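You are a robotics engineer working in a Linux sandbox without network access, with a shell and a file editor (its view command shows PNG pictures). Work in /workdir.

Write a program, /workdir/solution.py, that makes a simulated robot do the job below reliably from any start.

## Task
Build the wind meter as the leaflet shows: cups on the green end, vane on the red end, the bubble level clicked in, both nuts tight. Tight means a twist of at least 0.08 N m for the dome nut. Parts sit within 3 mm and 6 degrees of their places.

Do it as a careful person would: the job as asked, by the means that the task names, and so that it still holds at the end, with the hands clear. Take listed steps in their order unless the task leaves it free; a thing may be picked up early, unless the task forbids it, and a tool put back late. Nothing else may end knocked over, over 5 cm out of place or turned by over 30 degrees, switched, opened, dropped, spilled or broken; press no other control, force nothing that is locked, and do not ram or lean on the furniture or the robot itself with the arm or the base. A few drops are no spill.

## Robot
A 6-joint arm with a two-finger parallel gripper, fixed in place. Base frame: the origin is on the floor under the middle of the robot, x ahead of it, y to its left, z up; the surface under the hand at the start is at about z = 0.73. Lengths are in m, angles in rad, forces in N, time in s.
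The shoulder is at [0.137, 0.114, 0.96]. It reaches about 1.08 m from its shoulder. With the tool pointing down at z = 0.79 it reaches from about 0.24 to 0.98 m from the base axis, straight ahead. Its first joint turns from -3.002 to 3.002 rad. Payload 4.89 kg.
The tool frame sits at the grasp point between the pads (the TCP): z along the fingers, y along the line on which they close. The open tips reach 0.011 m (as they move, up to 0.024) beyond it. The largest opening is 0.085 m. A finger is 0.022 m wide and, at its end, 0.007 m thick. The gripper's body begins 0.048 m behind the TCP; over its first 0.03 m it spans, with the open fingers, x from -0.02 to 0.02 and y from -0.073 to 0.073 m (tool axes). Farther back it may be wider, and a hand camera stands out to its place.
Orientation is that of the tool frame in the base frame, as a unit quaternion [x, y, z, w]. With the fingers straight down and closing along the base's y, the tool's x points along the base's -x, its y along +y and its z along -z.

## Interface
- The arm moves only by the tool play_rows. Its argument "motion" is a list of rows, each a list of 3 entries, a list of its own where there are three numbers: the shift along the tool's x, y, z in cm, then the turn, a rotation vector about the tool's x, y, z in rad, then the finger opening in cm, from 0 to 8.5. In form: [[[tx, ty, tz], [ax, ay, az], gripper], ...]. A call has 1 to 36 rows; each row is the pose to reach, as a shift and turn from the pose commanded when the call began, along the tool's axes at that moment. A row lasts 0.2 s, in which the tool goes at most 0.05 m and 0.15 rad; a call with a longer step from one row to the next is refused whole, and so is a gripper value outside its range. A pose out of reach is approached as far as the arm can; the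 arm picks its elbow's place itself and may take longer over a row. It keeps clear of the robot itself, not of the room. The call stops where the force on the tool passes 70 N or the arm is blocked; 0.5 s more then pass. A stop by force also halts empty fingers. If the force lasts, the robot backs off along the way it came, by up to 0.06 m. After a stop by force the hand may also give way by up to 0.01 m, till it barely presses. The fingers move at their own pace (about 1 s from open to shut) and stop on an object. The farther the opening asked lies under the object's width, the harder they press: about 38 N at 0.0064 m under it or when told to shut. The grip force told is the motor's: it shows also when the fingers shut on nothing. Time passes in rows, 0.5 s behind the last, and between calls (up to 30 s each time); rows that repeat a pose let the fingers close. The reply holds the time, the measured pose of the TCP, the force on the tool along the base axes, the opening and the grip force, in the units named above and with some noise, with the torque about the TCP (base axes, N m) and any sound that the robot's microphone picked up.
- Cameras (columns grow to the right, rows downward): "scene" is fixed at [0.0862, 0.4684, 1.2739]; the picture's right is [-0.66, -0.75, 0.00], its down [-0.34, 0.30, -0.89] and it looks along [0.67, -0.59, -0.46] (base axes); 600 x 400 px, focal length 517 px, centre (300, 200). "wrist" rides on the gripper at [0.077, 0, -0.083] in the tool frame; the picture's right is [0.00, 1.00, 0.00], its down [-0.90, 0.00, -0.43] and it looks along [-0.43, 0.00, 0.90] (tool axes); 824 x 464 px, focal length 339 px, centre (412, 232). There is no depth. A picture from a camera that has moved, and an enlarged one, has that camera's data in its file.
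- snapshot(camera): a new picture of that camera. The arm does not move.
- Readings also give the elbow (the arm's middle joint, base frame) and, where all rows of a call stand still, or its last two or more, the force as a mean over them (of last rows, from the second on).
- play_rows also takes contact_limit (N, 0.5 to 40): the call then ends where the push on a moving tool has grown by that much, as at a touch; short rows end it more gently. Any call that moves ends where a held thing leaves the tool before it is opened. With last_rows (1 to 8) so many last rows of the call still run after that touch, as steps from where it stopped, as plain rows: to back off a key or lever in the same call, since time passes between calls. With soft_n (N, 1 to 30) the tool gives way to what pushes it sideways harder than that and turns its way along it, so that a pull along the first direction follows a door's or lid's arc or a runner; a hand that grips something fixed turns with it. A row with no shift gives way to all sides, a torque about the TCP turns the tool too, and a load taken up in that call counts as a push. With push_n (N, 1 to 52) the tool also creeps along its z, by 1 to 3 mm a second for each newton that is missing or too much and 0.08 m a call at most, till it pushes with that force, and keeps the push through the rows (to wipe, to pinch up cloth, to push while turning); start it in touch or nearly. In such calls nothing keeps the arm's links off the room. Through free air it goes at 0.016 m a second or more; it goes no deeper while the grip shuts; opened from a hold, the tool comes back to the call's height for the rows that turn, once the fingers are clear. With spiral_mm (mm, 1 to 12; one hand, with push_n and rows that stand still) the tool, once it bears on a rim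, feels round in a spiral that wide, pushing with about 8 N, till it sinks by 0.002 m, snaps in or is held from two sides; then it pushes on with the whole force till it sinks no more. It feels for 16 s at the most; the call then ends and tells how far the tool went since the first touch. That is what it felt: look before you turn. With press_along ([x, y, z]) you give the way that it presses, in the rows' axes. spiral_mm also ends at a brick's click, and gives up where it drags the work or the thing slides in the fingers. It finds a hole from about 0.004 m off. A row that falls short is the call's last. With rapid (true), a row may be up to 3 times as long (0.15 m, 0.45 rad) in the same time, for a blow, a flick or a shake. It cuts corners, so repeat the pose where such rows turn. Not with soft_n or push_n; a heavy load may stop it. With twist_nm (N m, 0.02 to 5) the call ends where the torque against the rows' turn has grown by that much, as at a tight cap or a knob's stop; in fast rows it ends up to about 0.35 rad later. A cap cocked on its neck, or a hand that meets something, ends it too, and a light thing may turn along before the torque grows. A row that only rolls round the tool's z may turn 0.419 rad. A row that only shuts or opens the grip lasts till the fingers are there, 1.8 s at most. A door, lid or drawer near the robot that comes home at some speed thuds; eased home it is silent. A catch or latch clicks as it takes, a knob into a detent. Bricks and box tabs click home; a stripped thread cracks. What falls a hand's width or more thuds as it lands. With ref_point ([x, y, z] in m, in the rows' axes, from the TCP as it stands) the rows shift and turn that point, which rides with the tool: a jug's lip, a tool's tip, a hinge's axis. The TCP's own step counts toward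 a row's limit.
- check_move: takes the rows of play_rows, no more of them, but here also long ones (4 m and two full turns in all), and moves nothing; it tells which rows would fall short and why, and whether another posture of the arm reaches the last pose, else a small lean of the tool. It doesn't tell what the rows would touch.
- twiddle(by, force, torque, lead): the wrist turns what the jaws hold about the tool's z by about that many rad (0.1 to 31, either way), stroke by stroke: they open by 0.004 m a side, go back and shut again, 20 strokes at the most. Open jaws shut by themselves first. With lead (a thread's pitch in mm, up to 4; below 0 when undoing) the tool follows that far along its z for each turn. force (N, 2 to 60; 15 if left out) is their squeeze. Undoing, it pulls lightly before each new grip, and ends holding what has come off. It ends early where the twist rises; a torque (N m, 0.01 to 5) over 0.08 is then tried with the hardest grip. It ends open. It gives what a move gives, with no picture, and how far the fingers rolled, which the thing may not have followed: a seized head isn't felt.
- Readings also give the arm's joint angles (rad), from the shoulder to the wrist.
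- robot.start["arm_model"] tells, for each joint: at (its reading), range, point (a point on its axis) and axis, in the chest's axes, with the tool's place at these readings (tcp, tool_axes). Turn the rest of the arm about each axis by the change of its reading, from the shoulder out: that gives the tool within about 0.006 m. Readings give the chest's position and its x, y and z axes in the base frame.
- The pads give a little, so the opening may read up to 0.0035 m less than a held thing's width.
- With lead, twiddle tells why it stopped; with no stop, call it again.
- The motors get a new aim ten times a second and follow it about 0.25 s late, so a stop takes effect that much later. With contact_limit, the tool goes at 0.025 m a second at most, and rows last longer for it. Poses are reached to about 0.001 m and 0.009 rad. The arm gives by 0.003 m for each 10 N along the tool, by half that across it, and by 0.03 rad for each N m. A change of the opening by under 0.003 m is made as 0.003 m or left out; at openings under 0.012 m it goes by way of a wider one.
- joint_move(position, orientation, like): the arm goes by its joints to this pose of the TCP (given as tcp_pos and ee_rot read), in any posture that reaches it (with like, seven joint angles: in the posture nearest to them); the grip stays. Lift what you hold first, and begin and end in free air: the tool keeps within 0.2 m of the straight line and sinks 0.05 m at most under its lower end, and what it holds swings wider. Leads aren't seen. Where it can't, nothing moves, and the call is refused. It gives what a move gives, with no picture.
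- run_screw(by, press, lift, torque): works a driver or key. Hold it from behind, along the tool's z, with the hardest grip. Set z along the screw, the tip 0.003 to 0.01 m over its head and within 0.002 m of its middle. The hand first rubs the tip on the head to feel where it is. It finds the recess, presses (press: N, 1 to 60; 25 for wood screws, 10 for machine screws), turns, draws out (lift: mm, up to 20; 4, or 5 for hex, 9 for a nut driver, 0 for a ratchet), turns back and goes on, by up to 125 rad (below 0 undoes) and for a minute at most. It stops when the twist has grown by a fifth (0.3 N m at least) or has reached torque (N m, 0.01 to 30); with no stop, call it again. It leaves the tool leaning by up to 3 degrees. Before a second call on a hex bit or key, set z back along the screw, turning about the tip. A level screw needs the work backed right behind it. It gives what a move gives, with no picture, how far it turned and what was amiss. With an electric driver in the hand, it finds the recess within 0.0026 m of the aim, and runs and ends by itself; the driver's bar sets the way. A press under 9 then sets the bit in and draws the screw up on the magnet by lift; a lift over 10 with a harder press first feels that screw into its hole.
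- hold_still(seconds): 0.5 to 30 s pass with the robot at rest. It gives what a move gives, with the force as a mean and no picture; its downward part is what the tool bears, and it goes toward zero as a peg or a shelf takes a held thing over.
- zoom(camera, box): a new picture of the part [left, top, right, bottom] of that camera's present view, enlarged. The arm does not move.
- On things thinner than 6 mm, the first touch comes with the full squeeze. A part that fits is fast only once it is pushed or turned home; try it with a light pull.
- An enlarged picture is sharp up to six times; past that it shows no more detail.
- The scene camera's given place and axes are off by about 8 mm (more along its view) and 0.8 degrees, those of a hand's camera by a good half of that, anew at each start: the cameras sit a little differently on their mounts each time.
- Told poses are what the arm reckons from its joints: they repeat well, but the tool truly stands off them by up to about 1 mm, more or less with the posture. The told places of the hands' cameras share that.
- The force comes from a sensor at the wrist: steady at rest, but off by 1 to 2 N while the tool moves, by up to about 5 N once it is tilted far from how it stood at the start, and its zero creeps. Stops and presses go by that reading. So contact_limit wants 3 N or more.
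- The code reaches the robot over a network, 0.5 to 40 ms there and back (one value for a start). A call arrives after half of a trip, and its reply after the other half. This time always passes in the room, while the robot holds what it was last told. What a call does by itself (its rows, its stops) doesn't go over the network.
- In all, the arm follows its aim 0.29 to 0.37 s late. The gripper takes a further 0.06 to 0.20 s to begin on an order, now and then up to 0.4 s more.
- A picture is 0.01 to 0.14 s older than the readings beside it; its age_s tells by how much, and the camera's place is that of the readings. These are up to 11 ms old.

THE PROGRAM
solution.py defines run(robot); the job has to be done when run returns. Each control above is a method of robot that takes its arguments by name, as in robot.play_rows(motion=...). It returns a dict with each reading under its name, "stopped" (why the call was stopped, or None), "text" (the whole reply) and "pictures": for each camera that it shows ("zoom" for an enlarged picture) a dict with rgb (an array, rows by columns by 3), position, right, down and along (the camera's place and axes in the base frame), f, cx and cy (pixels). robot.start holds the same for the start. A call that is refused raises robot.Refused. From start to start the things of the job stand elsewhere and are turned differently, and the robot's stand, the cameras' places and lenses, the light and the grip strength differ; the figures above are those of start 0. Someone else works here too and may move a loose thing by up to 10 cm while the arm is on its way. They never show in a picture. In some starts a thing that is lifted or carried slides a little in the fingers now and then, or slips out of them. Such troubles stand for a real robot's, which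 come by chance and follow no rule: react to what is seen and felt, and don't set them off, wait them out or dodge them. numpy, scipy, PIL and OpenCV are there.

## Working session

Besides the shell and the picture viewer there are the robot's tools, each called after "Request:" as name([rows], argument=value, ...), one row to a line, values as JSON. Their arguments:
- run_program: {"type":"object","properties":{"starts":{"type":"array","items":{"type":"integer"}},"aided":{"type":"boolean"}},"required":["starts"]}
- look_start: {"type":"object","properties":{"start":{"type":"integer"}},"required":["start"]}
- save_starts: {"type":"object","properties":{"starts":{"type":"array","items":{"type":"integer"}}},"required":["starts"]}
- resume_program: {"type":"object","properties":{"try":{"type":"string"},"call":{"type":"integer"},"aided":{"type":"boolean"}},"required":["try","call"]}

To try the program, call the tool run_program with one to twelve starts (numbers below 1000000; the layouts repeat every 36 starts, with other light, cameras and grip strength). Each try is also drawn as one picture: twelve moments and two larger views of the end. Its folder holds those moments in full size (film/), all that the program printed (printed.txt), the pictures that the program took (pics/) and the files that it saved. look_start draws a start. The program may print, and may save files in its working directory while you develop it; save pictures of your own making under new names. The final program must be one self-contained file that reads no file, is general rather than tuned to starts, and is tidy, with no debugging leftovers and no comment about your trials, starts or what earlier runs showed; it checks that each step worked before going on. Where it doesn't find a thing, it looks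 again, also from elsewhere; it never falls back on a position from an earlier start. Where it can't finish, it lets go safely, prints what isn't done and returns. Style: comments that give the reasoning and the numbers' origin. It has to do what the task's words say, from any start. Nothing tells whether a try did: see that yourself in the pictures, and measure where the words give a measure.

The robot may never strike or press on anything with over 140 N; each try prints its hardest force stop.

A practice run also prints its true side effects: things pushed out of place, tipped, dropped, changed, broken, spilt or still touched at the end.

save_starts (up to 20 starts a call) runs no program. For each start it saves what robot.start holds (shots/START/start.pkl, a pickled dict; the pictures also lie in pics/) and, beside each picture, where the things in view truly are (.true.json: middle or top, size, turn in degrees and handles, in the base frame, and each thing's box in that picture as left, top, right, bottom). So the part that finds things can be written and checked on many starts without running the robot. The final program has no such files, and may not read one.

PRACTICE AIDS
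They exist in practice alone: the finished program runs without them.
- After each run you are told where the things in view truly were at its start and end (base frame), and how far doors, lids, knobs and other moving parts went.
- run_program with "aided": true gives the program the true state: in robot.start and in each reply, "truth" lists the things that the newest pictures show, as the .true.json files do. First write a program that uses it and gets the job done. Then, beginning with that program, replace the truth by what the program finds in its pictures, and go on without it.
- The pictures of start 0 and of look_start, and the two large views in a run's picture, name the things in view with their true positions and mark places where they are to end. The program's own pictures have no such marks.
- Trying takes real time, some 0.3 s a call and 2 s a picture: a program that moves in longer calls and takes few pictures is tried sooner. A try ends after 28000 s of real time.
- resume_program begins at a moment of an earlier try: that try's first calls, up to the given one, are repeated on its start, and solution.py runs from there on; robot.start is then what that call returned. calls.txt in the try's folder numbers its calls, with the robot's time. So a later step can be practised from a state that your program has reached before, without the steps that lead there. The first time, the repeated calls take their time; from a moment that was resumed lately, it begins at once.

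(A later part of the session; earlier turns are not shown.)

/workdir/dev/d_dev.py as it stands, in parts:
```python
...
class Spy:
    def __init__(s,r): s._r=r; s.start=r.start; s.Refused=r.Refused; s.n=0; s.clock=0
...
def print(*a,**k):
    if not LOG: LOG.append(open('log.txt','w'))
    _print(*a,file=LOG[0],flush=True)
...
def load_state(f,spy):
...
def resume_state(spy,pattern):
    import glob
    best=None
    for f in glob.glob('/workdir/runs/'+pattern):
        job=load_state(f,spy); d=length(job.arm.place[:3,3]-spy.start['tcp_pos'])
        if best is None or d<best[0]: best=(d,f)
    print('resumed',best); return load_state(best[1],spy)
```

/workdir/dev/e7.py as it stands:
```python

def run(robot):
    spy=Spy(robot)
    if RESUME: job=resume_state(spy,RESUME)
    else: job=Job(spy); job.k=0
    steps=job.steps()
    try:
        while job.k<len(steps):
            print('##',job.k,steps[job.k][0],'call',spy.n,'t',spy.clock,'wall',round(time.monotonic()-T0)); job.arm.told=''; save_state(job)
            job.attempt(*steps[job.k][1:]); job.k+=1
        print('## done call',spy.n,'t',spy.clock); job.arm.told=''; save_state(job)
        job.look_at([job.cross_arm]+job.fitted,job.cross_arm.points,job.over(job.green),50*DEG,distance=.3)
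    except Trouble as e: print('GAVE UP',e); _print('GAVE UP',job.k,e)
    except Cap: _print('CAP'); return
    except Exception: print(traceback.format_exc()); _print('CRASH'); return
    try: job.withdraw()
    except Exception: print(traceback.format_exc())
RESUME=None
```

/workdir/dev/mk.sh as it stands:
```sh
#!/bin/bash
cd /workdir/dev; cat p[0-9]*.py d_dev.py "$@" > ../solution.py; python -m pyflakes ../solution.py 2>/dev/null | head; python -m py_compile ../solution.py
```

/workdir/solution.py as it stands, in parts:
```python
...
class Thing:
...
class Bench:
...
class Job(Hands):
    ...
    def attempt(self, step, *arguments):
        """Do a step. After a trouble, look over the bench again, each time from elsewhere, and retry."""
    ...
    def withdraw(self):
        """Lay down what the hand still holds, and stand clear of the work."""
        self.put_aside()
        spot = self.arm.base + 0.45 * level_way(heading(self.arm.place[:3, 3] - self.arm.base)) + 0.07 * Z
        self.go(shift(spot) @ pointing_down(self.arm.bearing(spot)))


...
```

```bash
cd /workdir/dev; cat p5_find.py; cat lg.sh; ls /workdir/runs | tail -8; ls /workdir/runs/022_start8/*.pkl | grep state; ls /workdir/runs/022_start6/*.pkl | grep state
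```

```text
# ----------------------------------------------------------------------------------------
# Finding things: colours propose places, edges confirm them
# ----------------------------------------------------------------------------------------

# Pictures are scaled until the mat reads MAT_COLOUR, which takes out light and colour cast.
# A colour is then the logarithm of red/green, blue/green and green, each with its spread.
MAT_COLOUR = np.array([100, 145, 115])
COLOURS = {
    "white": ((-0.07, -0.11, 5.35), (0.12, 0.12, 0.28)),
    "cream": ((-0.05, -0.17, 5.3), (0.12, 0.09, 0.35)),
    "pale": ((-0.06, -0.13, 5.0), (0.14, 0.14, 0.7)),
    "neutral": ((-0.06, -0.1, 4.8), (0.16, 0.16, 2.0)),
    "grey": ((-0.10, -0.05, 5.03), (0.1, 0.1, 0.22)),
    "slate": ((-0.09, -0.04, 4.4), (0.12, 0.12, 0.4)),
    "black": ((-0.07, -0.05, 3.9), (0.25, 0.25, 0.55)),
    "green": ((-0.62, -0.47, 4.97), (0.45, 0.19, 0.5)),
    "red": ((0.65, -0.12, 4.5), (0.45, 0.2, 0.6)),
    "gold": ((0.12, -1.0, 4.6), (0.22, 0.4, 0.6)),
    "lime": ((-0.14, -0.75, 5.38), (0.15, 0.4, 0.3)),
}


def patch(x_from, x_to, y_half, y_middle=0):
    x, y = np.meshgrid(np.arange(x_from, x_to + 0.1), np.arange(-y_half, y_half + 0.1) + y_middle)
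    return np.c_[x.ravel(), y.ravel()]


def ring(inner, outer, x=0, y=0):
    points = patch(-outer, outer, outer)
    return points[(length(points) >= inner) & (length(points) <= outer)] + (x, y)


def border(x_from, x_to, y_half):
    """A band 3 to 9 mm outside a rectangle."""
    points = patch(x_from - 9, x_to + 9, y_half + 9)
    return points[(points[:, 0] < x_from - 3) | (points[:, 0] > x_to + 3) | (np.abs(points[:, 1]) > y_half + 3)]


def disc_marks(colour, height, radius, inner=4):
    return [(1, colour, height, ring(inner, radius - 1)), (-0.6, colour, height, ring(radius + 3, radius + 8))]


def rack_marks(depth, half):
    return [(0.5, "cream", 23, patch(-11, 11, half - 2)), (0.5, "cream", 5, patch(20, depth - 2, half - 2)),
            (-1, "cream", 5, border(-21, depth, half))]


def cup_marks(bowl, height):
    """A cup from above, with its bowl covering the given spots."""
    inside = np.r_[bowl, patch(-59, -18, 2)]
    around = patch(-70, 30, 32)
    gap = cKDTree(inside).query(around)[0]
    return [(0.5, "black", height, bowl), (0.5, "black", height, patch(-59, -22, 2)),
            (-0.8, "black", height, around[(gap > 5) & (gap < 10)])]


# How each thing looks from above: (weight, colour, height over the mat, spots), in mm.
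MARKS = {
    CROSS_ARM: [(0.5, "white", 50, patch(-92, 92, 11)), (-0.4, "white", 50, np.r_[patch(-92, 92, 3, 22), patch(-92, 92, 3, -22)]),
                (0.3, "slate", 13, ring(30, 47)), (0.1, "green", 50, ring(5, 17, -115)),
                (0.1, "red", 50, ring(5, 17, 115)), (0.1, "red", 50, patch(48, 75, 1))],
    CUP_RACK: rack_marks(70, 78),
    VANE_RACK: rack_marks(78, 55),
    LEAFLET: [(1, "white", -5, patch(1, 9, 205)), (-1, "white", -5, patch(-12, -4, 205)),
              (-0.3, "white", -5, np.r_[patch(0, 8, 8, 226), patch(0, 8, 8, -226)])],
    LEVEL: disc_marks("lime", 12, 10),
    SPEED_SENSOR: disc_marks("green", 8, 13),
    DIRECTION_SENSOR: disc_marks("red", 8, 13),
    TALL_HOUSING: [(1, "white", 50, ring(5, 13)), (-0.4, "white", 50, ring(22, 26)), (-0.3, "white", 47, ring(0, 2))],
    SHORT_HOUSING: [(1, "white", 28, ring(5, 13)), (-0.4, "white", 28, ring(22, 26)), (-0.3, "white", 25, ring(0, 2))],
    BEARING: [(0.5, "neutral", 17, ring(0, 9)), (0.5, "pale", 4, ring(8, 13)), (-0.8, "neutral", 4, ring(19, 24))],
    CUP_HUB: disc_marks("black", 16, 21),
    VANE_HUB: disc_marks("grey", 16, 21),
    NUT: disc_marks("gold", 9, 12, inner=0),
    POINTER: [(0.5, "red", 28, patch(-3, 24, 2)), (0.5, "gold", 28, patch(28, 50, 4))],
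    TAIL: [(0.5, "red", 28, patch(-3, 36, 2)), (0.5, "red", 34, patch(40, 96, 1)),
           (-0.5, "red", 28, np.r_[patch(-3, 30, 2, 11), patch(-3, 30, 2, -11), patch(-16, -10, 6)])],
}
DISC = ring(0, 18)
CUP_MARKS = [cup_marks(DISC, 13), cup_marks(DISC[DISC[:, 1] < 2], 22), cup_marks(DISC[DISC[:, 1] > -2], 16)]


def greenish(rgb):
    red, green, blue = np.moveaxis(cv2.GaussianBlur(rgb, (0, 0), 1) + 4.0, -1, 0)
    return (green > 1.08 * red) & (green > 1.04 * blue) & (green > 45)


def find_mat(views):
    """The mat's place, with x pointing away from the robot, or None."""
    points = []
    for view in views:
        mask = cv2.morphologyEx(greenish(view.rgb).astype(np.uint8), cv2.MORPH_OPEN, np.ones((5, 5)))
        _, labels, sizes, _ = cv2.connectedComponentsWithStats(mask)
        if len(sizes) > 1 and sizes[1:, 4].max() > 3000:
            largest = labels == 1 + sizes[1:, 4].argmax()
            points.append(view.on_plane(np.argwhere(largest)[::7, ::-1], MAT_TOP)[:, :2])
    if not points:
        return None
    middle, sides, angle = cv2.minAreaRect(np.concatenate(points).astype(np.float32))
    forward = level_way(angle * DEG + (np.pi / 2 if sides[0] > sides[1] else 0))
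    return shift([*middle, MAT_TOP]) @ turn(heading(forward * np.sign(forward[:2] @ middle)) * Z)


class Plan:
    """Views laid onto level planes round a place, as maps of where each colour lies."""

    CELL = 2 * MM

    def __init__(self, views, place, half, mat_colour, covering=()):
        self.views, self.place, self.maps = views, place, {}
        x, y = np.meshgrid(*(np.arange(-h, h, self.CELL) for h in half))
        self.cells = np.stack([x, y, 0 * x], -1)
        self.features, self.free = [], []
        for view in views:
            logs = np.log(view.rgb * (MAT_COLOUR / mat_colour) + 10).astype(np.float32)
            self.features.append(np.stack([logs[..., 0] - logs[..., 1], logs[..., 2] - logs[..., 1],
                                           np.maximum(logs[..., 1], COLOURS["black"][0][2])], -1))
            pixels = np.stack(np.meshgrid(*(np.linspace(5, n - 6, n // 8) for n in view.size)), -1)
            free = cv2.erode(view.shows(view.on_plane(pixels, MAT_TOP)).astype(np.float32), np.ones((3, 3)))
            covered = np.zeros(view.size[::-1], np.uint8)
            for thing in covering:
                for pixel in np.clip(view.project(thing.points), -99, 9999).astype(int):
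                    cv2.circle(covered, pixel, 3, 1, -1)
            self.free.append(cv2.resize(free, view.size) * (1 - covered))

    def map(self, colour, height):
        if (colour, height) not in self.maps:
            points = apply(self.place, self.cells + height * MM * Z)
            middle, width = np.array(COLOURS[colour], np.float32)
            total, weights = 0.0, 1e-3
            for view, features, free in zip(self.views, self.features, self.free):
                pixels = view.project(points).astype(np.float32)
                likeness = 1 / (1 + length((features - middle) / width) ** 4)
                # Views from straight above count most: they hide least and smear least.
                weight = cv2.remap(free, pixels, None, cv2.INTER_LINEAR) * unit(view.eye - points)[..., 2] ** 6
                total += weight * cv2.remap(cv2.blur(likeness, (3, 3)), pixels, None, cv2.INTER_LINEAR)
                weights += weight
            self.maps[colour, height] = (total / weights).astype(np.float32)
        return self.maps[colour, height]

    def search(self, marks, count, yaws=(0.0,), apart=20 * MM):
        """The places where the marks fit best, each with a score of up to about 1."""
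        heat = np.zeros((len(yaws),) + self.cells.shape[:2], np.float32)
        for layer, yaw in zip(heat, yaws):
            for weight, colour, height, spots in marks:
                cells = np.round(spots @ turn(yaw * Z)[:2, :2].T * MM / self.CELL).astype(int)
                half = np.abs(cells).max(0)
                kernel = np.zeros(2 * half[::-1] + 1, np.float32)
                np.add.at(kernel, tuple((cells + half).T[::-1]), weight / len(cells))
                layer += cv2.filter2D(self.map(colour, height), -1, kernel, borderType=cv2.BORDER_CONSTANT)
        best, found = heat.max(0), []
        for _ in range(count):
            cell = np.unravel_index(best.argmax(), best.shape)
            yaw = yaws[heat[:, cell[0], cell[1]].argmax()]
            found.append((best[cell], self.place @ shift(self.cells[cell]) @ turn(yaw * Z)))
            best[length(self.cells - self.cells[cell]) < apart] = -1
        return found


def locate(views, shape, place, reach, turns=0.0, rise=0.1):
    """Find an upright thing within reach and turns of a place, and within rise mm of its height."""
    grain = max(min(reach / 5, (shape.high - shape.low)[:2].max() / 16), 0.5 * MM)
    places = spread(place, (shift, X, reach, grain), (shift, Y, reach, grain),
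                    (turn, Z, turns, min(2 * grain / shape.size, 6 * DEG)))
    place = places[rate_places(views, shape, places, grain).argmax()]
    return fit(views, shape, place, slack([3, 3, rise], [0.01, 0.01, 3 if turns else 0.01]), max(1.2 * MM, grain))


class Thing:
    def __init__(self, shape, place, score=1.0):
        self.shape, self.place = shape, place
        self.score = score      # how sure it is that the thing is there

    @property
    def points(self):
        return apply(self.place, self.shape.skin)

    @property
    def middle(self):
        return apply(self.place, self.shape.middle)

    def overlaps(self, other):
        """Whether a good part of it lies over or under another thing that is not its rack."""
        if self.shape in (CUP, TAIL, POINTER) and other.shape in (CUP_RACK, VANE_RACK):
            return False
        points = other.points
        gaps = cKDTree(points[points[:, 2] < MAT_TOP + 0.1, :2]).query(self.points[:, :2])[0]
        return np.mean(gaps < 3 * MM) > 0.6


def lying(shape, roll):
    """A part with a peg as it lies on both its ends, with the middle of its bulk over the origin."""
    place, bulk = turn(roll * X), BOWL if shape is CUP else shape.middle[0] * X
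    for _ in range(3):
        heights = apply(place, shape.skin)[:, 2]
        peg_end, far_end = heights[shape.skin[:, 0] < 5 * MM].min(), heights[shape.skin[:, 0] > 30 * MM].min()
        place = turn((far_end - peg_end) / BOWL[0] * Y) @ place
    return shift([*-apply(place, bulk)[:2], -apply(place, shape.skin)[:, 2].min()]) @ place


ALL_ROUND = np.arange(0, 360, 5) * DEG
STEM_HEIGHT = 26.5 * MM     # of a part that stands in its rack
ORIGIN_HEIGHT = {BEARING: 11 * MM, TAIL: STEM_HEIGHT, POINTER: STEM_HEIGHT, LEAFLET: TABLE_TOP - MAT_TOP}
CUP_ATTITUDES = [lying(CUP, roll * DEG) for roll in range(0, 360, 20)] + [shift(STEM_HEIGHT * Z - BOWL)]


def locate_cup(views, spot, reach, turns, rise=0.0):
    """Find a cup whose bowl is near a level spot and whose stem runs along the spot's x."""
    grain = reach / 4
    spots = spread(spot, (shift, X, reach, grain), (shift, Y, reach, grain), (shift, Z, rise, grain),
                   (turn, Z, turns, grain / BOWL[0]))
    best = []
    for attitude in CUP_ATTITUDES:
        rates = rate_places(views, CUP, spots @ attitude, grain)
        best.append((rates.max(), spots[rates.argmax()] @ attitude))
    best.sort(key=lambda entry: -entry[0])
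    return max((fit(views, CUP, place, slack(3, [12, 6, 6]), 2 * grain) for _, place in best[:3]), key=lambda f: f[1])


def proposals(plan, shape, count, known):
    """Things of one shape that the plan may show where nothing known stands, each with a score."""
    is_round = shape.size < 0.08 and shape is not POINTER
    if shape is CUP:
        found = sorted((f for marks in CUP_MARKS for f in plan.search(marks, count + 3, ALL_ROUND)), key=lambda f: -f[0])
        found = [f for k, f in enumerate(found) if all(length(f[1][:3, 3] - g[1][:3, 3]) > 15 * MM for g in found[:k])]
    elif shape is LEAFLET:
        found = plan.search(MARKS[shape], 1, np.arange(-8, 8.1) * DEG)
    else:
        found = plan.search(MARKS[shape], count + (10 if is_round else 2), (0.0,) if is_round else ALL_ROUND)
    turns = {CUP_HUB: 60 * DEG, VANE_HUB: np.pi}.get(shape, 0.0 if is_round else 4 * DEG)
    result = []
    for score, place in found:
        thing = Thing(shape, place @ (CUP_ATTITUDES[4] if shape is CUP else shift(ORIGIN_HEIGHT.get(shape, 0) * Z)))
        if score < max(0.15, 0.4 * found[0][0]) or any(thing.overlaps(other) for other in known):
            continue
        # The two views that look most nearly down on it each have their own say.
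        views = sorted((v for v in plan.views if v.shows(thing.middle)), key=lambda v: unit(thing.middle - v.eye)[2])[:2]
        if shape is LEAFLET:
            fits = [(thing.place, 1.0)]
        elif shape is CUP:
            fits = [locate_cup([view], place, 6 * MM, 8 * DEG) for view in views[:1]]
        else:
            fits = [locate([view], shape, thing.place, 6 * MM, turns) for view in views]
        if fits:
            result.append(Thing(shape, fits[0][0], min(1, score + 0.2) * np.mean([met for _, met in fits])))
    return result


def take_stock(plan, shapes, known):
    """Find the listed things, as far as the plan shows them. The surest claims to a place win."""
    claims = [claim for shape in dict.fromkeys(shapes) for claim in proposals(plan, shape, shapes.count(shape), known)]
    wanted, found = list(shapes), []
    for thing in sorted(claims, key=lambda claim: -claim.score):
        if thing.score > 0.28 and thing.shape in wanted and not any(thing.overlaps(o) or o.overlaps(thing) for o in found):
            wanted.remove(thing.shape)
            found.append(thing)
    take_stock.claims = claims    #DEV
    return found


def calibrate(sightings, noise):
    """The camera's correction that makes the lines of sight to fixed points meet.

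    sightings holds, for each point, pairs of a view and where that view alone sees the point.
    """
    def misses(values):
        correction = shift(values[:3]) @ turn(values[3:6])
        result = [values[:3] / (5 * MM, 5 * MM, 12 * MM), values[3:6] / 0.01]     # as far as a mount may be off
        for point, seen in zip(values[6:].reshape(-1, 3), sightings):
            result.append([(point[2] - seen[0][1][2]) / MM])
            result += [np.cross(unit(apply(inverse(view.camera), found)),
                                apply(inverse(view.told @ correction), point)) / noise for view, found in seen]
        return np.concatenate(result)

    guess = np.concatenate([np.zeros(6)] + [seen[0][1] for seen in sightings])
    values = least_squares(misses, guess, x_scale=MM).x
    values = least_squares(misses, values, x_scale=MM, loss="soft_l1", f_scale=2).x
    return shift(values[:3]) @ turn(values[3:6]), noise * np.sqrt(np.mean(misses(values)[6:] ** 2))
#!/bin/bash
# compact log: lg.sh run
head -3000 /workdir/runs/$1/log.txt | sed -E 's/stops so far: [0-9]+, the hardest at [0-9]+ N( \| )?//; s/\(the readings are from after.*//; s/np.float64//g; s/ +/ /g; s/\[ /[/g; s/ \]/]/g; s/-0\. /0 /g; s/\. / /g' | grep -vE '^ \[[0-9]+ [a-z_]+\] $' | grep -v '^ tile' | cut -c1-${2:-220}
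018_start0
019_start0
020_start8
021_start8
022_start0
022_start3
022_start6
022_start8
/workdir/runs/022_start8/state_0.pkl
/workdir/runs/022_start8/state_103.pkl
/workdir/runs/022_start8/state_124.pkl
/workdir/runs/022_start8/state_150.pkl
/workdir/runs/022_start8/state_283.pkl
/workdir/runs/022_start8/state_29.pkl
/workdir/runs/022_start8/state_339.pkl
/workdir/runs/022_start8/state_366.pkl
/workdir/runs/022_start8/state_389.pkl
/workdir/runs/022_start8/state_413.pkl
/workdir/runs/022_start8/state_61.pkl
/workdir/runs/022_start8/state_83.pkl
/workdir/runs/022_start6/state_0.pkl
/workdir/runs/022_start6/state_116.pkl
/workdir/runs/022_start6/state_136.pkl
/workdir/runs/022_start6/state_157.pkl
/workdir/runs/022_start6/state_178.pkl
/workdir/runs/022_start6/state_232.pkl
/workdir/runs/022_start6/state_41.pkl
/workdir/runs/022_start6/state_94.pkl
```

```bash
cd /workdir/dev; cat p3_see.py
```

```text
# ----------------------------------------------------------------------------------------
# Pictures, and fitting shapes to their edges
# ----------------------------------------------------------------------------------------

FAINT = 5.0     # a step in shade of this size counts as half an edge; the grain stays under it


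def told_camera(picture):
    axes = np.array([picture["right"], picture["down"], picture["along"]]).T
    return pose(Rotation.from_matrix(axes).as_matrix(), picture["position"])


class View:
    """A picture with the camera's pose and, for the hand camera, the hand's."""

    def __init__(self, picture, correction=SAME, hand=None, opening=0.0):
        self.rgb = np.asarray(picture["rgb"])
        self.told = told_camera(picture)
        self.camera = self.told @ correction
        self.hand, self.opening = hand, opening
        self.covers = []    # things that may hide a piece of what is looked at
        self.focal = picture["f"]
        self.centre = np.array([picture["cx"], picture["cy"]]) - 0.5
        self.size = np.array(self.rgb.shape[1::-1])
        # The square root spreads the dark shades, where the black parts have their edges.
        self.shades = cv2.GaussianBlur(16 * np.sqrt(self.rgb.astype(np.float32) + 6), (0, 0), 0.8)

    @property
    def eye(self):
        return self.camera[:3, 3]

    def project(self, points):
        local = apply(inverse(self.camera), points)
        return self.centre + self.focal * local[..., :2] / np.maximum(local[..., 2:], 1e-3)

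    def on_plane(self, pixels, height):
        slopes = (np.asarray(pixels, float) - self.centre) / self.focal
        rays = np.concatenate([slopes, np.ones_like(slopes[..., :1])], -1) @ self.camera[:3, :3].T
        return self.eye + rays * (height - self.eye[2]) / np.minimum(rays[..., 2:], -1e-6)

    def pixel_size(self, point):
        return length(point - self.eye) / self.focal

    def shows(self, points):
        """Which points lie in the frame and not behind the hand or a cover."""
        pixels = self.project(points)
        shown = ((pixels > 4) & (pixels < self.size - 5)).all(-1)
        if self.hand is not None:
            low, high = hand_boxes(self.opening)[:, :9]
            eye, ends = apply(inverse(self.hand), self.eye), apply(inverse(self.hand), points)
            ray = (ends - eye)[..., None, :] + 1e-9
            first, second = (low - 0.5 * MM - eye) / ray, (high + 0.5 * MM - eye) / ray
            enters, leaves = np.minimum(first, second).max(-1), np.maximum(first, second).min(-1)
            shown &= ~((enters < leaves) & (enters < 1) & (leaves > 0)).any(-1)
        for thing in self.covers:
            line = points[..., None, :] + np.arange(4)[:, None] * 5 * MM * unit(self.eye - points)[..., None, :]
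            shown &= ~thing.shape.holds(apply(inverse(thing.place), line)).any(-1)
        return shown

    def outline(self, shape, place, most=500):
        """The edges of a shape that this view shows, in the shape's frame."""
        spacing = max(5 * self.pixel_size(place[:3, 3]), shape.size / 120)
        points, ways = shape.edges(apply(inverse(place), self.eye), spacing)
        keep = np.flatnonzero(self.shows(apply(place, points)))
        # Lines that run toward the camera crowd together; one point for each spot is enough.
        spots = np.round(self.project(apply(place, points[keep])) * self.pixel_size(place[:3, 3]) / (0.6 * spacing))
        keep = keep[np.sort(np.unique(spots, axis=0, return_index=True)[1])]
        keep = keep[np.linspace(0, len(keep) - 1, min(most, len(keep))).astype(int)]
        return points[keep], ways[keep]

    def steps_across(self, points, ways, reach):
        """Look reach pixels to both sides of each point; gives where the shade steps, and how much."""
        pixels = self.project(points)
        along = unit(self.project(points + 0.1 * MM * ways) - pixels)
        normal = np.c_[along[:, 1], -along[:, 0]]
        offsets = np.arange(-reach - 2, reach + 3.0)
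        grid = (pixels[:, None, None] + offsets[:, None, None] * normal[:, None, None]
                + np.linspace(-3, 3, 5)[:, None] * along[:, None, None])
        shades = cv2.remap(self.shades, grid.reshape(len(points), -1, 2).astype(np.float32), None,
                           cv2.INTER_LINEAR, borderMode=cv2.BORDER_REPLICATE)
        shades = shades.reshape(len(points), len(offsets), 5, 3).mean(2)
        step = length(shades[:, 2:] - shades[:, :-2]) / np.sqrt(3)
        before, here, after = step[:, :-2], step[:, 1:-1], step[:, 2:]
        peak = (here >= before) & (here > after)
        vertex = 0.5 * (before - after) / np.minimum(before - 2 * here + after, -1e-6)
        return pixels, normal, offsets[2:-2] + peak * vertex, peak * here

    def edge_maps(self, shrink):
        """For eight directions, how much each spot of the shrunk picture looks like such an edge."""
        small = cv2.resize(self.shades, None, fx=1 / shrink, fy=1 / shrink, interpolation=cv2.INTER_AREA)
        right, down = (cv2.Sobel(small, cv2.CV_32F, *d) / 4 for d in ((1, 0), (0, 1)))
        steps = np.array([length(down * np.cos(a) - right * np.sin(a)) / np.sqrt(3)
                          for a in np.arange(8) * np.pi / 8], np.float32)
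        steps = np.maximum(steps - np.roll(steps, 4, 0), 0)
        return np.pad(steps / (steps + 3 * FAINT), ((0, 0), (1, 1), (1, 1)))


def rate_places(views, shape, places, grain, like=None):
    """How well the shape's edges lie on edges at each of many places, which are grain apart."""
    like = places[len(places) // 2] if like is None else like
    places = np.asarray(places)
    total = np.zeros(len(places))
    for view in views:
        points, ways = view.outline(shape, like, most=160)
        if len(points) < 8:
            continue
        shrink = max(1.0, grain / view.pixel_size(like[:3, 3]))
        maps = view.edge_maps(shrink)
        for first in range(0, len(places), 2000):
            some = places[first:first + 2000]
            pixels, ahead = (view.project(p @ some[:, :3, :3].transpose(0, 2, 1) + some[:, None, :3, 3])
                             for p in (points, points + 0.1 * MM * ways))
            way = np.arctan2(*np.moveaxis(ahead - pixels, -1, 0)[::-1])
            cell = np.clip((pixels + 0.5) / shrink + 1, 0, np.array(maps.shape[:0:-1]) - 1).astype(int)
            found = maps[np.round(way * 8 / np.pi).astype(int) % 8, cell[..., 1], cell[..., 0]]
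            total[first:first + 2000] += found.mean(1) / len(views)
    return total


def spread(place, *ranges):
    """All places made by moving along (or, with an angle, about) the given axes of a place.

    Each range is (move, axis, reach, step), move being shift or turn.
    """
    places = place[None]
    for move, axis, reach, step in ranges:
        count = round(reach / step)
        moves = np.array([move(axis * step * k) for k in range(-count, count + 1)])
        places = (places[:, None] @ moves[None]).reshape(-1, 4, 4)
    return places


def fit(views, shape, place, slack, reach=1.2 * MM, expected=None):
    """Pull a shape's edges onto the edges in the views; gives its place and the share that met one.

    slack is the spread of the place about the expected one: three shifts and three turns in
    the shape's frame. Each edge point is drawn to all steps of shade near it, the nearer and
    stronger the more, and "near" narrows from round to round.
    """
    expected = place if expected is None else expected
    stiffness = np.diag(1 / np.square(slack))
    met = 0.0
    for near in (reach, reach / 2.5, reach / 5):
        seen = []
        for view in views:
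            points, ways = view.outline(shape, place)
            if len(points) >= 8:
                pixel = view.pixel_size(place[:3, 3])
                pixels = int(np.clip(near / pixel, 3, 30))
                seen.append((view, points, pixel, pixels)
                            + view.steps_across(apply(place, points), ways @ place[:3, :3].T, pixels))
        if not seen:
            return place, 0.0
        for narrowing in np.geomspace(2, 5, 5):
            away = inverse(expected) @ place
            matrix, pull, shares = stiffness.copy(), -stiffness @ np.r_[away[:3, 3], turn_vector(away)], []
            for view, points, pixel, pixels, start, normal, offset, step in seen:
                world = apply(place, points)
                now = view.project(world)
                miss = offset - ((now - start) * normal).sum(1)[:, None]
                strength = step ** 2 / (step ** 2 + FAINT ** 2)
                draw = strength * np.sqrt(step / FAINT) * np.exp(-0.5 * (miss / max(0.7, pixels / narrowing)) ** 2)
                drawn = draw.sum(1)
                slope = np.stack([((view.project(world + 0.01 * MM * axis) - now) * normal).sum(1)
                                  for axis in place[:3, :3].T], 1) / (0.01 * MM)
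                slope = np.c_[slope, np.cross(points, slope)]
                # Errors of neighbouring points are alike, so a view counts as 30 readings,
                # each good to half a pixel or, where that is finer, to the model's 0.1 mm.
                weight = drawn / (drawn + 0.2) * 30 / len(points) / max(0.5, 0.1 * MM / pixel) ** 2
                matrix += (slope.T * weight) @ slope
                pull += (slope.T * weight) @ ((draw * miss).sum(1) / (drawn + 1e-9))
                shares.append((strength * (np.abs(miss) < max(1.0, 0.25 * MM / pixel))).max(1))
            change = np.linalg.solve(matrix, pull)
            place = place @ shift(change[:3]) @ turn(change[3:])
            met = np.concatenate(shares).mean()
    return place, met


def search(views, shape, place, slack):
    """Like fit, from farther off: scatter places, keep the best and scatter anew round them."""
    dice, pivot = np.random.default_rng(0), shift(shape.middle)
    mean, scatter, best = np.zeros(6), np.diag(np.square(slack)), place
    for grain in np.geomspace(max(slack[:3].max() / 2, 0.5 * MM), 0.5 * MM, 7):
        steps = dice.multivariate_normal(mean, scatter, 2000)
        moves = np.tile(SAME, (len(steps), 1, 1))
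        moves[:, :3, :3], moves[:, :3, 3] = Rotation.from_rotvec(steps[:, 3:]).as_matrix(), steps[:, :3]
        places = place @ pivot @ moves @ inverse(pivot)
        # Where the views leave a choice, the place nearest to the expected one wins.
        rates = rate_places(views, shape, places, grain, best) - 0.002 * np.square(steps / slack).sum(1)
        order = np.argsort(-rates)[:100]
        mean, scatter, best = steps[order].mean(0), 1.3 * np.cov(steps[order].T), places[order[0]]
    return fit(views, shape, best, slack, expected=place)


def slack(shifts, turns):
    """A spread for fit, from mm and degrees."""
    return np.r_[np.broadcast_to(shifts, 3) * MM, np.broadcast_to(turns, 3) * DEG]
```

```bash
cd /workdir/dev; cat > p9_run.py <<'EOF'


def run(robot):
    job = Job(robot)
    steps = job.steps()
    try:
        while steps:
            job.attempt(*steps[0][1:])
            steps.pop(0)
        print("The wind meter is built.")
    except Trouble as trouble:
        print(f"Giving up, as {trouble}. Not done: {'; '.join(step[0] for step in steps)}.")
    try:
        job.withdraw()
    except (Trouble, robot.Refused) as trouble:
        print(f"The hand stays where it is, as {trouble}.")
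EOF
python - <<'EOF'
import re
s=open('d_dev.py').read()
s=s.replace("print('resumed',best); return load_state(best[1],spy)","""print('resumed',best); job=load_state(best[1],spy); Thing.score=1.0
    fresh=object.__new__(Job); Bench.__init__,old=(lambda *a:None),Bench.__init__; Job.__init__(fresh,spy); Bench.__init__=old
    for e,f in zip(job.ends,fresh.ends): e.heights=f.heights
    for o,f in [(job,fresh)]+list(zip(job.ends,fresh.ends)):
        for k,v in f.__dict__.items():
            if k not in o.__dict__: setattr(o,k,v)
    return job""")
open('d_dev.py','w').write(s)
EOF
sed -i "s#^RESUME=.*#RESUME='022_start8/state_150.pkl'#" e7.py; ./mk.sh e7.py; tail -3 ../solution.py; grep -n '^##' /workdir/runs/022_start8/log.txt
```

```text
    try: job.withdraw()
    except Exception: print(traceback.format_exc())
RESUME='022_start8/state_150.pkl'
1:## 0 find the parts call 0 t 0 wall 0
6:## 1 bring the cross arm within reach call 29 t 80.7 wall 195
7:## 2 click the bubble level in call 29 t 80.7 wall 195
28:## 3 put the speed sensor on call 61 t 158.6 wall 245
43:## 4 put the direction sensor on call 83 t 197.7 wall 285
56:## 5 put the tall housing on call 103 t 229.6 wall 316
69:## 6 put the short housing on call 124 t 264.8 wall 350
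86:## 7 press the green end's bearing on call 150 t 307.8 wall 389
182:## 8 press the red end's bearing on call 283 t 560.4 wall 801
226:## 9 put the cup hub on call 339 t 636.0 wall 912
245:## 10 put the vane hub on call 366 t 677.5 wall 960
260:## 11 plug the first cup in call 389 t 712.1 wall 992
274:## 12 plug the second cup in call 413 t 757.5 wall 1040
```

Request:
resume_program(try="022_start8", call=150)

```text
start 8: the program ran to its end; ended at 1579 s after 651 calls; force stops 0; side effects: none; picture: runs/023_start8/film.png
truly, at the start (base frame, m): cross arm on its foot middle [0.835, -0.056, 0.806], turned -99.0 degrees; speed sensor middle [0.967, -0.015, 0.742], turned 33.0 degrees; tall housing middle [0.671, 0.004, 0.763], turned 28.0 degrees; ball bearing middle [0.703, 0.105, 0.752], turned -90.0 degrees; cup hub middle [0.646, 0.219, 0.749], turned -26.0 degrees; wind cup middle [0.874, 0.279, 0.744], turned -40.0 degrees; wind cup middle [0.85, 0.176, 0.764], turned 90.0 degrees; wind cup middle [0.76, 0.15, 0.752], turned 100.0 degrees; direction sensor middle [0.689, -0.099, 0.742], turned -100.0 degrees; short housing middle [0.956, -0.348, 0.752], turned 55.0 degrees; ball bearing middle [0.703, -0.255, 0.752], turned -90.0 degrees; vane hub middle [0.64, -0.174, 0.749], turned -133.0 degrees; vane tail middle [0.806, -0.34, 0.783], turned -90.0 degrees; vane pointer middle [0.881, -0.317, 0.761], turned -90.0 degrees; dome nut middle [0.685, 0.157, 0.747], turned -120.0 degrees; dome nut middle [0.642, -0.065, 0.747], turned 158.0 degrees
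truly, at the end (base frame, m): cross arm on its foot middle [0.829, -0.065, 0.806], turned -104.0 degrees; tall housing middle [0.857, 0.046, 0.815], turned 32.0 degrees; ball bearing middle [0.857, 0.046, 0.842], turned -89.0 degrees; cup hub middle [0.646, 0.219, 0.749], turned -26.0 degrees; wind cup middle [0.873, 0.278, 0.744], turned -40.0 degrees; wind cup middle [0.85, 0.175, 0.764], turned 90.0 degrees; wind cup middle [0.759, 0.149, 0.751], turned 101.0 degrees; short housing middle [0.8, -0.176, 0.804], turned 64.0 degrees; ball bearing middle [0.703, -0.255, 0.752], turned -90.0 degrees; vane hub middle [0.64, -0.174, 0.749], turned -133.0 degrees; vane tail middle [0.806, -0.34, 0.783], turned -90.0 degrees; vane pointer middle [0.881, -0.317, 0.761], turned -90.0 degrees; dome nut middle [0.685, 0.156, 0.747], turned -120.0 degrees; dome nut middle [0.642, -0.066, 0.747], turned 158.0 degrees; bubble level middle [0.829, -0.065, 0.796], turned 34.0 degrees; left bearing peg middle [0.703, 0.104, 0.745], turned -90.0 degrees
GAVE UP 7 the ball bearing is not home
```

```bash
cd /workdir/dev; ./lg.sh 023_start8 200 | head -150
```

```text
resumed ((0.000342423152560855), '/workdir/runs/022_start8/state_150.pkl')
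## 7 press the green end's bearing on call 150 t 0 wall 199
 seen ball bearing 0.9 [703.9 106.6 748.7 0.1 0 -0.] moved [-0.5 0.8 -0.3 0 0 0.]
 grip 9.5 [0 0 24.2 180 0 180.] 8
 took 18.8 [0.56 -0.77 0.18] [-0.4 0.4 0 0.1 0 -0.1]
 gripped 0.9 [0 0.6 0 0 0 -0.]
 tip 0.93 [853.8 59.4 873.5] moved [-0.34 0.12 0.03]
 in hand 0.95 [0 0 0 0 -0.1 0.] 0.95 [0 0 0 0 -0.3 0.] 18.8
 [166 play_rows] stopped in row 6: CONTACT
 push 1.4 [-0.94 1.02 4.14] [0.46 0.15] 0.0188
 push 1.2 [-1.76 1.52 9.24] [0.66 0.35] 0.0188
 push 0.6 [-0.89 3.67 12.87] [0.56 0.05] 0.0188
 bearing 0.89 [0.3 -0.2 36.6 0 0 0.]
 tips touch 35.3 0.0099
 push 34.6 [0.13 0.44 7.13] [0.33 0.51] 0.0099
 push 33.4 [1.15 2.51 10.05] [0.23 1.01] 0.0106
 push 32.5 [-1.99 2.91 13.15] [0.43 1.41] 0.0106
 push 32.2 [-1.75 4.64 17.25] [0.43 1.61] 0.0106
 push 31.8 [-1.05 6.73 20.73] [0.33 1.61] 0.0106
 push 31.7 [-0.56 8.52 24.26] [0.23 1.61] 0.0106
 push 30.3 [-2.04 11.49 27.58] [0.43 1.71] 0.0106
 push 30.2 [-1.77 13.45 31.35] [0.43 1.61] 0.0106
 push 29.8 [-2.09 14.04 34.75] [0.63 1.61] 0.0106
 push 29.4 [-1.5 15.84 38.21] [1.03 1.81] 0.0109
 push 29.1 [-0.79 17.52 41.57] [1.13 1.81] 0.0109
 push 28.6 [-0.06 19.66 45.94] [1.13 1.81] 0.0109
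 push 28.2 [0.42 21.06 48.16] [1.33 1.81] 0.0109
 push 27.4 [0.94 23.23 51.14] [1.33 2.11] 0.0109
 push 26.6 [1.61 25.36 54.31] [1.53 2.61] 0.0109
 push 25.7 [1.27 28.01 57.75] [1.73 3.01] 0.0109
 tip 0.85 [855 57.2 873.5] moved [1.23 -2.27 0.02]
 bearing 0.6 [0 -0.1 30.9 0 0 -0.]
 tips touch 29.4 0.0099
 push 29.0 [0.4 -0.16 7.29] [0.46 -0.1] 0.0099
 push 28.6 [0.18 0.65 10.6] [0.56 0.1] 0.0099
 push 28.1 [0.49 2.49 14.11] [0.66 0.6] 0.0099
 push 28.2 [-0.13 5.11 18.57] [0.76 0.2] 0.0099
 push 27.9 [0.66 6.86 21.8] [0.76 0.6] 0.0099
 push 27.3 [0.12 9.26 26.55] [1.16 1.3] 0.0099
 push 27.1 [0.85 11.53 30.86] [0.96 1.4] 0.0106
 push 26.9 [1.84 13.32 34.29] [0.96 1.4] 0.0109
 push 26.8 [1.13 15.49 38.15] [1.46 1.4] 0.0109
 push 26.1 [1.86 17.43 41.5] [1.46 1.7] 0.0109
 push 24.9 [1.96 19.54 44.77] [1.86 1.5] 0.0096
 push 23.7 [2.17 20.92 46.62] [2.16 1.8] 0.0096
 push 22.7 [1.75 22.12 48.04] [2.46 2.] 0.0092
 push 22.0 [2.12 24.54 51.69] [2.56 2.6] 0.0092
 push 21.6 [3.05 26.61 54.96] [2.56 2.8] 0.0092
 push 21.3 [4.34 28.56 58.88] [2.16 2.8] 0.0092
 [222 play_rows] stopped in row 2: the held thing left the tool; the commanded pose is now the measured one
 tip 0.83 [855.6 54.2 873.5] moved [0.59 -2.9 0.02]
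 bearing 0.55 [0.1 0 27.8 0 0 -0.]
 tips touch 26.2 0.0106
 push 25.9 [-0.01 -0.51 8.07] [-0.21 0.62] 0.0106
 push 25.7 [0.02 0.34 11.81] [-0.11 0.72] 0.0106
 push 25.3 [0.05 2.15 14.93] [0.49 0.82] 0.0106
 push 24.6 [0.77 4.47 19.33] [0.69 1.72] 0.0106
 push 24.7 [0.48 6.39 22.5] [0.99 1.32] 0.0106
 push 24.0 [0.59 8.92 26.45] [1.59 2.02] 0.0106
 push 23.8 [1.31 11.18 30.64] [1.59 2.02] 0.0106
 push 23.7 [1.72 13.27 34.21] [1.39 1.92] 0.0109
 push 23.2 [2.26 15.05 37.16] [1.29 2.02] 0.0109
 push 22.3 [2.01 17.36 40.67] [1.29 2.32] 0.0109
 push 21.1 [2.39 19.48 43.01] [1.69 2.42] 0.0106
 push 20.0 [2.08 22.26 45.44] [2.49 2.92] 0.0106
 push 18.9 [3.32 24.3 48.31] [2.29 3.32] 0.0106
 push 17.6 [3.28 25.93 50.21] [1.79 3.52] 0.0106
 push 15.1 [2.99 26.47 50.27] [2.29 3.22] 0.0106
 push 10.0 [5.06 27.56 50.52] [3.39 3.12] 0.0129
 push 8.2 [5.55 28.29 49.29] [3.59 2.82] 0.0076
 push 6.0 [8.3 28.92 49.33] [4.29 3.32] 0.0076
 push 3.5 [10.53 28.98 49.23] [3.99 3.22] 0.0079
 push 0.1 [10.22 29.02 48.42] [4.59 2.82] 0.0079
 push -4.6 [9.43 27.32 45.63] [4.19 2.12] 0.0076
 [253 play_rows] stopped in row 7: the held thing left the tool; the commanded pose is now the measured one
 tip 0.98 [856.3 48.9 873.5] moved [0.71 -5.35 0.02]
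 bearing 0.61 [0.1 0.4 3.1 0 0 -0.]
 rub 1.6 [-0.4 -0.4 -0.3]
 tip 0.99 [856.4 49 873.6] moved [0.08 0.08 0.01]
 tips touch 2.1 0.0099
 push 1.8 [-0.38 -0.38 8.29] [0.34 -0.07] 0.0099
 push 1.2 [0.03 1.2 12.77] [0.74 0.63] 0.0099
 push 0.7 [1.07 3.71 16.68] [0.54 1.23] 0.0099
 tip 0.95 [856.2 48.9 873.6] moved [-0.19 -0.09 0.02]
Trouble: the ball bearing is not home
 again 10 of 10 []
 tip 0.98 [856.5 49 873.6] moved [1.06 5.13 0.03]
 bearing 0.54 [-0.2 0 2.9 0 0 -0.]
 rub 1.9 [0.4 0.6 0.2]
 tip 0.98 [856.3 49.1 873.6] moved [-0.19 0.09 0.02]
 tips touch 2.3 0.0106
 push 1.9 [-0.25 -0.5 8.54] [0.26 0.48] 0.0106
 push 1.4 [0.01 1.37 11.65] [0.46 0.38] 0.0106
 push 0.9 [0.16 3.17 15.39] [0.56 0.98] 0.0106
 tip 0.96 [856.5 49 873.6] moved [0.19 -0.12 0.02]
 bearing 0.51 [0.1 0.1 4 0 0 -0.]
 rub 1.5 [0.3 0.6 0.]
 tip 0.99 [856.6 49 873.6] moved [0.11 -0.01 0.01]
 tips touch 2.4 0.0106
 push 1.9 [0.53 0.21 5.88] [0.21 -0.16] 0.0106
 push 1.3 [-0.25 0.31 9.56] [0.41 0.04] 0.0106
 push 0.8 [0.56 2.63 14.12] [0.61 0.44] 0.0106
 tip 0.96 [856.4 48.9 873.7] moved [-0.14 -0.11 0.02]
 bearing 0.56 [0.4 0.2 3.1 0 0 -0.]
 rub 1.7 [-0.2 0.6 0.4]
 tip 0.97 [856.7 48.8 873.7] moved [0.32 -0.05 0.02]
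 tips touch 1.9 0.0099
 push 1.5 [-1.14 0.72 7.86] [0.04 -0.57] 0.0099
 push 0.9 [-1.27 1.43 10.73] [0.24 0.33] 0.0099
 tip 0.93 [856.8 48.9 873.7] moved [0.04 0.06 0.01]
 bearing 0.58 [-0.1 0 3.1 0 0 -0.]
 rub 1.7 [-0.5 1.5 0.3]
 tip 0.96 [856.6 48.7 873.7] moved [-0.15 -0.17 0.02]
 tips touch 2.0 0.0099
 push 1.6 [0.14 1.28 8.14] [0.3 -0.34] 0.0099
 push 1.3 [0.39 2.46 12.08] [0.5 0.16] 0.0099
 push 0.6 [1.1 4.75 15.8] [0.4 0.66] 0.0099
 tip 0.96 [856.6 48.7 873.7] moved [-0.06 -0.04 0.02]
Trouble: the ball bearing is not home
 again 10 of 10 []
 tip 0.99 [856.7 48.6 873.7] moved [0.11 -0.1 -0.]
 bearing 0.54 [-0.1 0.4 2.7 0 0 -0.]
 rub 1.3 [0.7 0.8 -0.7]
 tip 0.99 [856.9 48.9 873.7] moved [0.19 0.29 0.]
 tips touch 1.7 0.0099
 push 1.4 [-0.09 0.23 7.97] [0.43 -0.02] 0.0099
 push 0.8 [0.04 1.34 11.71] [0.43 0.28] 0.0099
 tip 0.96 [856.4 48.8 873.8] moved [-0.42 -0.04 0.02]
 bearing 0.54 [0.5 0 2.9 0 0 -0.]
 rub 1.5 [-1 -0.2 -1.4]
 tip 0.99 [856.7 49 873.8] moved [0.3 0.15 0.]
 tips touch 1.9 0.0099
 push 1.6 [-0.28 0.6 8.48] [-0.18 -0.34] 0.0099
 push 1.1 [-0.41 1.42 11.48] [0.02 0.16] 0.0099
 push 0.5 [-0.33 3.92 15.33] [0.82 0.66] 0.0099
 tip 0.97 [856.9 48.6 873.8] moved [0.2 -0.32 0.02]
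 bearing 0.57 [0.3 0 2.9 0 0 -0.]
 rub 1.8 [-0.1 3.3 1.]
 tip 0.96 [857.1 48.5 873.8] moved [0.19 -0.12 0.01]
 tips touch 2.0 0.0099
 push 1.6 [0.43 0.87 7.88] [0.23 -0.28] 0.0099
 push 0.9 [0.02 1.33 11.49] [0.33 0.52] 0.0099
 push 0.8 [1.16 3.93 15.59] [0.23 0.32] 0.0099
 push 0.6 [0.02 6.77 19.01] [0.53 0.22] 0.0099
 tip 0.97 [857.3 48.6 873.8] moved [0.21 0.07 0.02]
 bearing 0.56 [0 0.1 2.8 0 0 -0.]
 rub 1.3 [0.1 1.1 0.4]
 rub 1.4 [-0.6 1.9 0.3]
 tip 0.98 [856.9 48.6 873.8] moved [-0.47 -0.01 0.]
 tips touch 1.4 0.0099
```

```bash
cd /workdir/dev; ./lg.sh 022_start8 160 | sed -n '/^## 7/,/^## 9/p' | head -140
```

```text
## 7 press the green end's bearing on call 150 t 307.8 wall 389
 seen ball bearing 0.91 [703.9 106.7 748.2 0.1 0 -0.] moved [-0.5 0.9 -0.7 0 0 0.]
 grip 5.8 [0 0 24.2 180 0 180.] 12
 took 18.8 [0.93 0.28 -0.09] [-0.5 0.1 -0.5 0.1 -0.3 -0.2]
 gripped 0.88 [0.5 0.1 0.1 0 0 0.]
 tip 0.95 [854 59 873.5] moved [-0.13 -0.28 0.03]
 in hand 0.95 [0 0 -0.1 0 -0.2 -0.] 0.95 [0 0 -0.1 0 -1 -0.] 18.8
 [166 play_rows] stopped in row 7: CONTACT
 push 0.7 [-1 1.58 3.62] [-0.07 -0.1] 0.0188
 push 0.5 [-1.77 1.99 8.9] [0.03 -0.] 0.0188
 push 0.1 [-1.17 3.02 12.] [0.33 -0.2] 0.0188
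 bearing 0.88 [0.6 -0.2 36.6 0 0 0.]
 [177 play_rows] stopped in row 7: CONTACT
 tips touch 36.7 0.0099
 push 36.6 [-0.78 0.19 5.82] [0.19 0.44] 0.0099
 push 36.4 [-1.19 0.51 9.59] [0.29 0.74] 0.0099
 push 36.3 [-0.57 2.03 13.1] [0.29 0.64] 0.0099
 push 36.2 [0.06 3.99 17.49] [0.29 0.54] 0.0106
 push 35.4 [0.21 5.33 20.39] [0.69 0.94] 0.0106
 push 34.9 [0.35 7.65 24.2] [1.09 0.84] 0.0109
 push 33.0 [0.09 8 24.9] [0.89 -0.36] 0.0069
 push 31.0 [1.13 9.27 26.49] [0.89 -0.46] 0.0069
 push 29.5 [0.54 9.9 26.93] [1.09 -0.56] 0.0073
 push 28.8 [0.65 11.99 30.75] [1.19 0.34] 0.0073
 push 28.7 [1.29 13.69 33.85] [1.19 0.34] 0.0076
 push 27.5 [1.05 16.16 37.69] [1.89 1.14] 0.0079
 push 27.4 [0.26 18.44 41.05] [2.29 0.74] 0.0079
 push 27.1 [1.88 20.44 45.62] [1.99 0.74] 0.0083
 push 27.0 [1.94 23.05 49.46] [2.39 0.84] 0.0089
 push 26.3 [2.43 25.28 52.52] [2.89 1.24] 0.0092
 push 25.8 [3.13 27.5 55.72] [3.09 1.64] 0.0096
 [196 play_rows] stopped in row 3: the held thing left the tool; the commanded pose is now the measured one
 push 26.5 [4.31 29.74 57.75] [3.39 -0.36] 0.0099
 tip 0.99 [856.4 56.9 873.5] moved [2.42 -2.16 0.03]
Trouble: the ball bearing is not home
 again 10 of 10 []
 bearing 0.9 [-0.2 1.4 29.4 0 0 0.]
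 [217 play_rows] stopped in row 9: CONTACT
 tips touch 29.8 0.0106
 push 29.7 [-0.34 0.28 4.62] [-0.09 0.15] 0.0106
 push 29.3 [-1.03 0.73 9.42] [0.21 0.35] 0.0106
 push 29.4 [-0.63 2.48 13.38] [0.21 0.35] 0.0106
 push 29.2 [-0.46 4.34 16.92] [0.31 0.25] 0.0109
 push 29.0 [-0.2 6.07 20.09] [0.61 0.25] 0.0079
 push 28.3 [-0.02 8.02 24.25] [1.01 0.75] 0.0079
 push 28.3 [1.12 10.3 28.87] [0.91 0.35] 0.0079
 push 28.7 [1.65 12.18 32.34] [0.91 0.25] 0.0079
 push 27.8 [1.7 14.51 36.82] [1.31 0.75] 0.0079
 push 21.4 [1.87 13.97 33.32] [0.81 -1.15] 0.0079
 push 19.6 [0.29 12.96 31.02] [1.11 -0.85] 0.0079
 push 19.0 [1.75 13.4 33.75] [1.01 0.25] 0.0079
 push 18.8 [1.53 15.84 38.2] [1.21 0.25] 0.0079
 push 18.7 [2.14 17.8 42.] [1.31 -0.05] 0.0083
 push 18.5 [2.39 19.75 45.61] [1.51 -0.15] 0.0083
 push 18.0 [2.91 22.03 50.04] [2.21 -0.45] 0.0089
 push 17.9 [3.35 24.17 53.98] [2.31 -0.65] 0.0092
 push 17.5 [3.01 25.77 56.86] [2.21 -0.35] 0.0096
 push 3.6 [5 19.87 36.8] [1.21 -3.05] 0.0089
 push 2.7 [2.8 16.16 40.35] [1.41 -1.15] 0.0083
 push 2.5 [1.48 18.36 43.93] [1.71 -1.15] 0.0083
 push 2.4 [4.26 19.7 47.35] [1.61 -1.25] 0.0089
 push 1.6 [2.65 23 52.56] [1.91 -1.35] 0.0092
 push 1.9 [4.09 25.55 57.06] [2.31 -2.05] 0.0096
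 push 1.7 [4.37 27.13 60.06] [2.41 -2.15] 0.0099
 [244 play_rows] stopped in row 3: the force on the tool passed its limit at 74 N 
 push 2.3 [4.66 29.14 64.12] [3.01 -3.75] 0.0129
 tip 0.98 [858.7 54.2 873.5] moved [2.29 -1.25 0.02]
Trouble: the ball bearing is not home
 again 10 of 10 []
 bearing 0.8 [0.1 1.8 2.7 0 0 0.]
 [265 play_rows] stopped in row 22: CONTACT
 tips touch 4.5 0.0099
 push 4.4 [-0.67 0.95 3.59] [-0.3 0.36] 0.0099
 push 4.0 [-1.24 1.55 8.38] [-0.1 0.66] 0.0099
 push 3.3 [-0.14 3.53 11.54] [0.1 0.86] 0.0106
 push 2.4 [0.56 5.66 14.48] [0.3 1.26] 0.0109
 push 1.9 [0.54 7.96 18.48] [1 1.86] 0.0109
 push 1.9 [1.33 9.54 21.29] [0.8 1.46] 0.0109
 push 1.5 [1.58 11.18 25.69] [1 1.66] 0.0112
 push 1.5 [2.19 13.15 29.86] [1.3 1.36] 0.0112
 push 1.3 [2.03 14.76 33.34] [1.3 1.16] 0.0116
 push 1.0 [3.43 17.26 37.95] [1.6 1.06] 0.0119
 push 1.1 [4.55 19.43 41.72] [2.1 -0.14] 0.0125
 push 0.5 [5.69 21.79 46.24] [2.8 -0.24] 0.0129
 push -0.0 [7.55 23.97 49.94] [2.9 -0.24] 0.0132
 tip 0.99 [859.7 52.1 873.5] moved [0.67 -0.54 0.02]
## 8 press the red end's bearing on call 283 t 560.4 wall 801
 seen ball bearing 0.92 [704.3 -254.2 748.7 0.1 0 0.] moved [0 0.4 -0.3 0 0 0.]
 grip 5.8 [0 0 24.2 150 0 -180.] 12
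 took 18.8 [-0.63 0.13 0.04] [-0.9 -0.1 -0.5 -0.3 -0.2 -0.1]
 gripped 0.91 [-0.1 0.1 0 0 0 0.]
 tip 0.97 [802.2 -170.9 851.5] moved [-4.36 -2.48 0.02]
 in hand 0.95 [0 0 0 0 0 0.] 0.95 [0 0 0 0 -0.2 0.] 18.8
 [300 play_rows] stopped in row 7: CONTACT
 push 1.4 [-0.43 1.13 3.65] [0.14 -0.02] 0.0188
 push 1.0 [-1.04 1.37 8.5] [0.34 -0.12] 0.0188
 push 0.3 [-2.73 -0.29 11.9] [0.74 -0.22] 0.0188
 bearing 0.92 [0.7 -0.1 36.5 0 0 0.]
 [312 play_rows] stopped in row 6: CONTACT
 tips touch 36.9 0.0096
 push 36.8 [-1.53 0.83 4.12] [0.55 -0.38] 0.0096
 push 36.6 [-2.61 0.99 9.39] [0.65 -0.58] 0.0096
 push 36.4 [-1.84 -0.86 12.87] [0.55 -0.78] 0.0096
 push 35.3 [-2.74 -2.44 16.64] [0.65 -0.68] 0.0099
 push 34.1 [-1.54 -4.18 18.45] [0.55 -0.98] 0.0099
 push 31.9 [-1.73 -4.64 18.91] [0.75 -0.08] 0.0099
 push 29.8 [-1.82 -4.05 18.16] [0.75 -0.08] 0.0099
 push 26.7 [-2.27 -4.2 18.14] [1.15 -0.08] 0.0099
 push 25.0 [-1.57 -5.31 19.24] [1.25 -0.38] 0.0099
 push 22.6 [-2.76 -5.51 19.66] [1.55 -0.38] 0.0099
 push 19.8 [-2.21 -4.65 19.07] [1.65 -0.18] 0.0099
 push 17.2 [-1.67 -5.03 19.25] [1.65 -0.78] 0.0099
 push 14.7 [-0.53 -5.55 19.02] [1.35 -0.18] 0.0106
 push 11.9 [-1.66 -5.59 19.17] [1.65 -0.18] 0.0106
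 push 9.6 [-0.62 -6.15 19.11] [1.25 0.12] 0.0106
 push 7.0 [-1.96 -6.27 19.03] [1.85 -0.18] 0.0106
 push 4.7 [-0.75 -6.5 19.25] [1.75 -0.18] 0.0106
 push 2.0 [-0.36 -6.45 18.51] [1.45 -0.18] 0.0106
 push -0.1 [-0.88 -5.58 19.86] [1.55 0.02] 0.0106
 push -0.9 [-1.86 -6.28 23.03] [2.05 0.02] 0.0109
 push -0.2 [-3.01 -8.81 28.85] [2.25 -0.08] 0.0079
 push 0.2 [-4.1 -12.41 33.7] [2.45 0.52] 0.0079
 [336 play_rows] stopped in row 5: the held thing left the tool; the commanded pose is now the measured one
 tip 0.96 [805 -170.4 851.5] moved [2.77 0.55 0.02]
## 9 put the cup hub on call 339 t 636.0 wall 912
```

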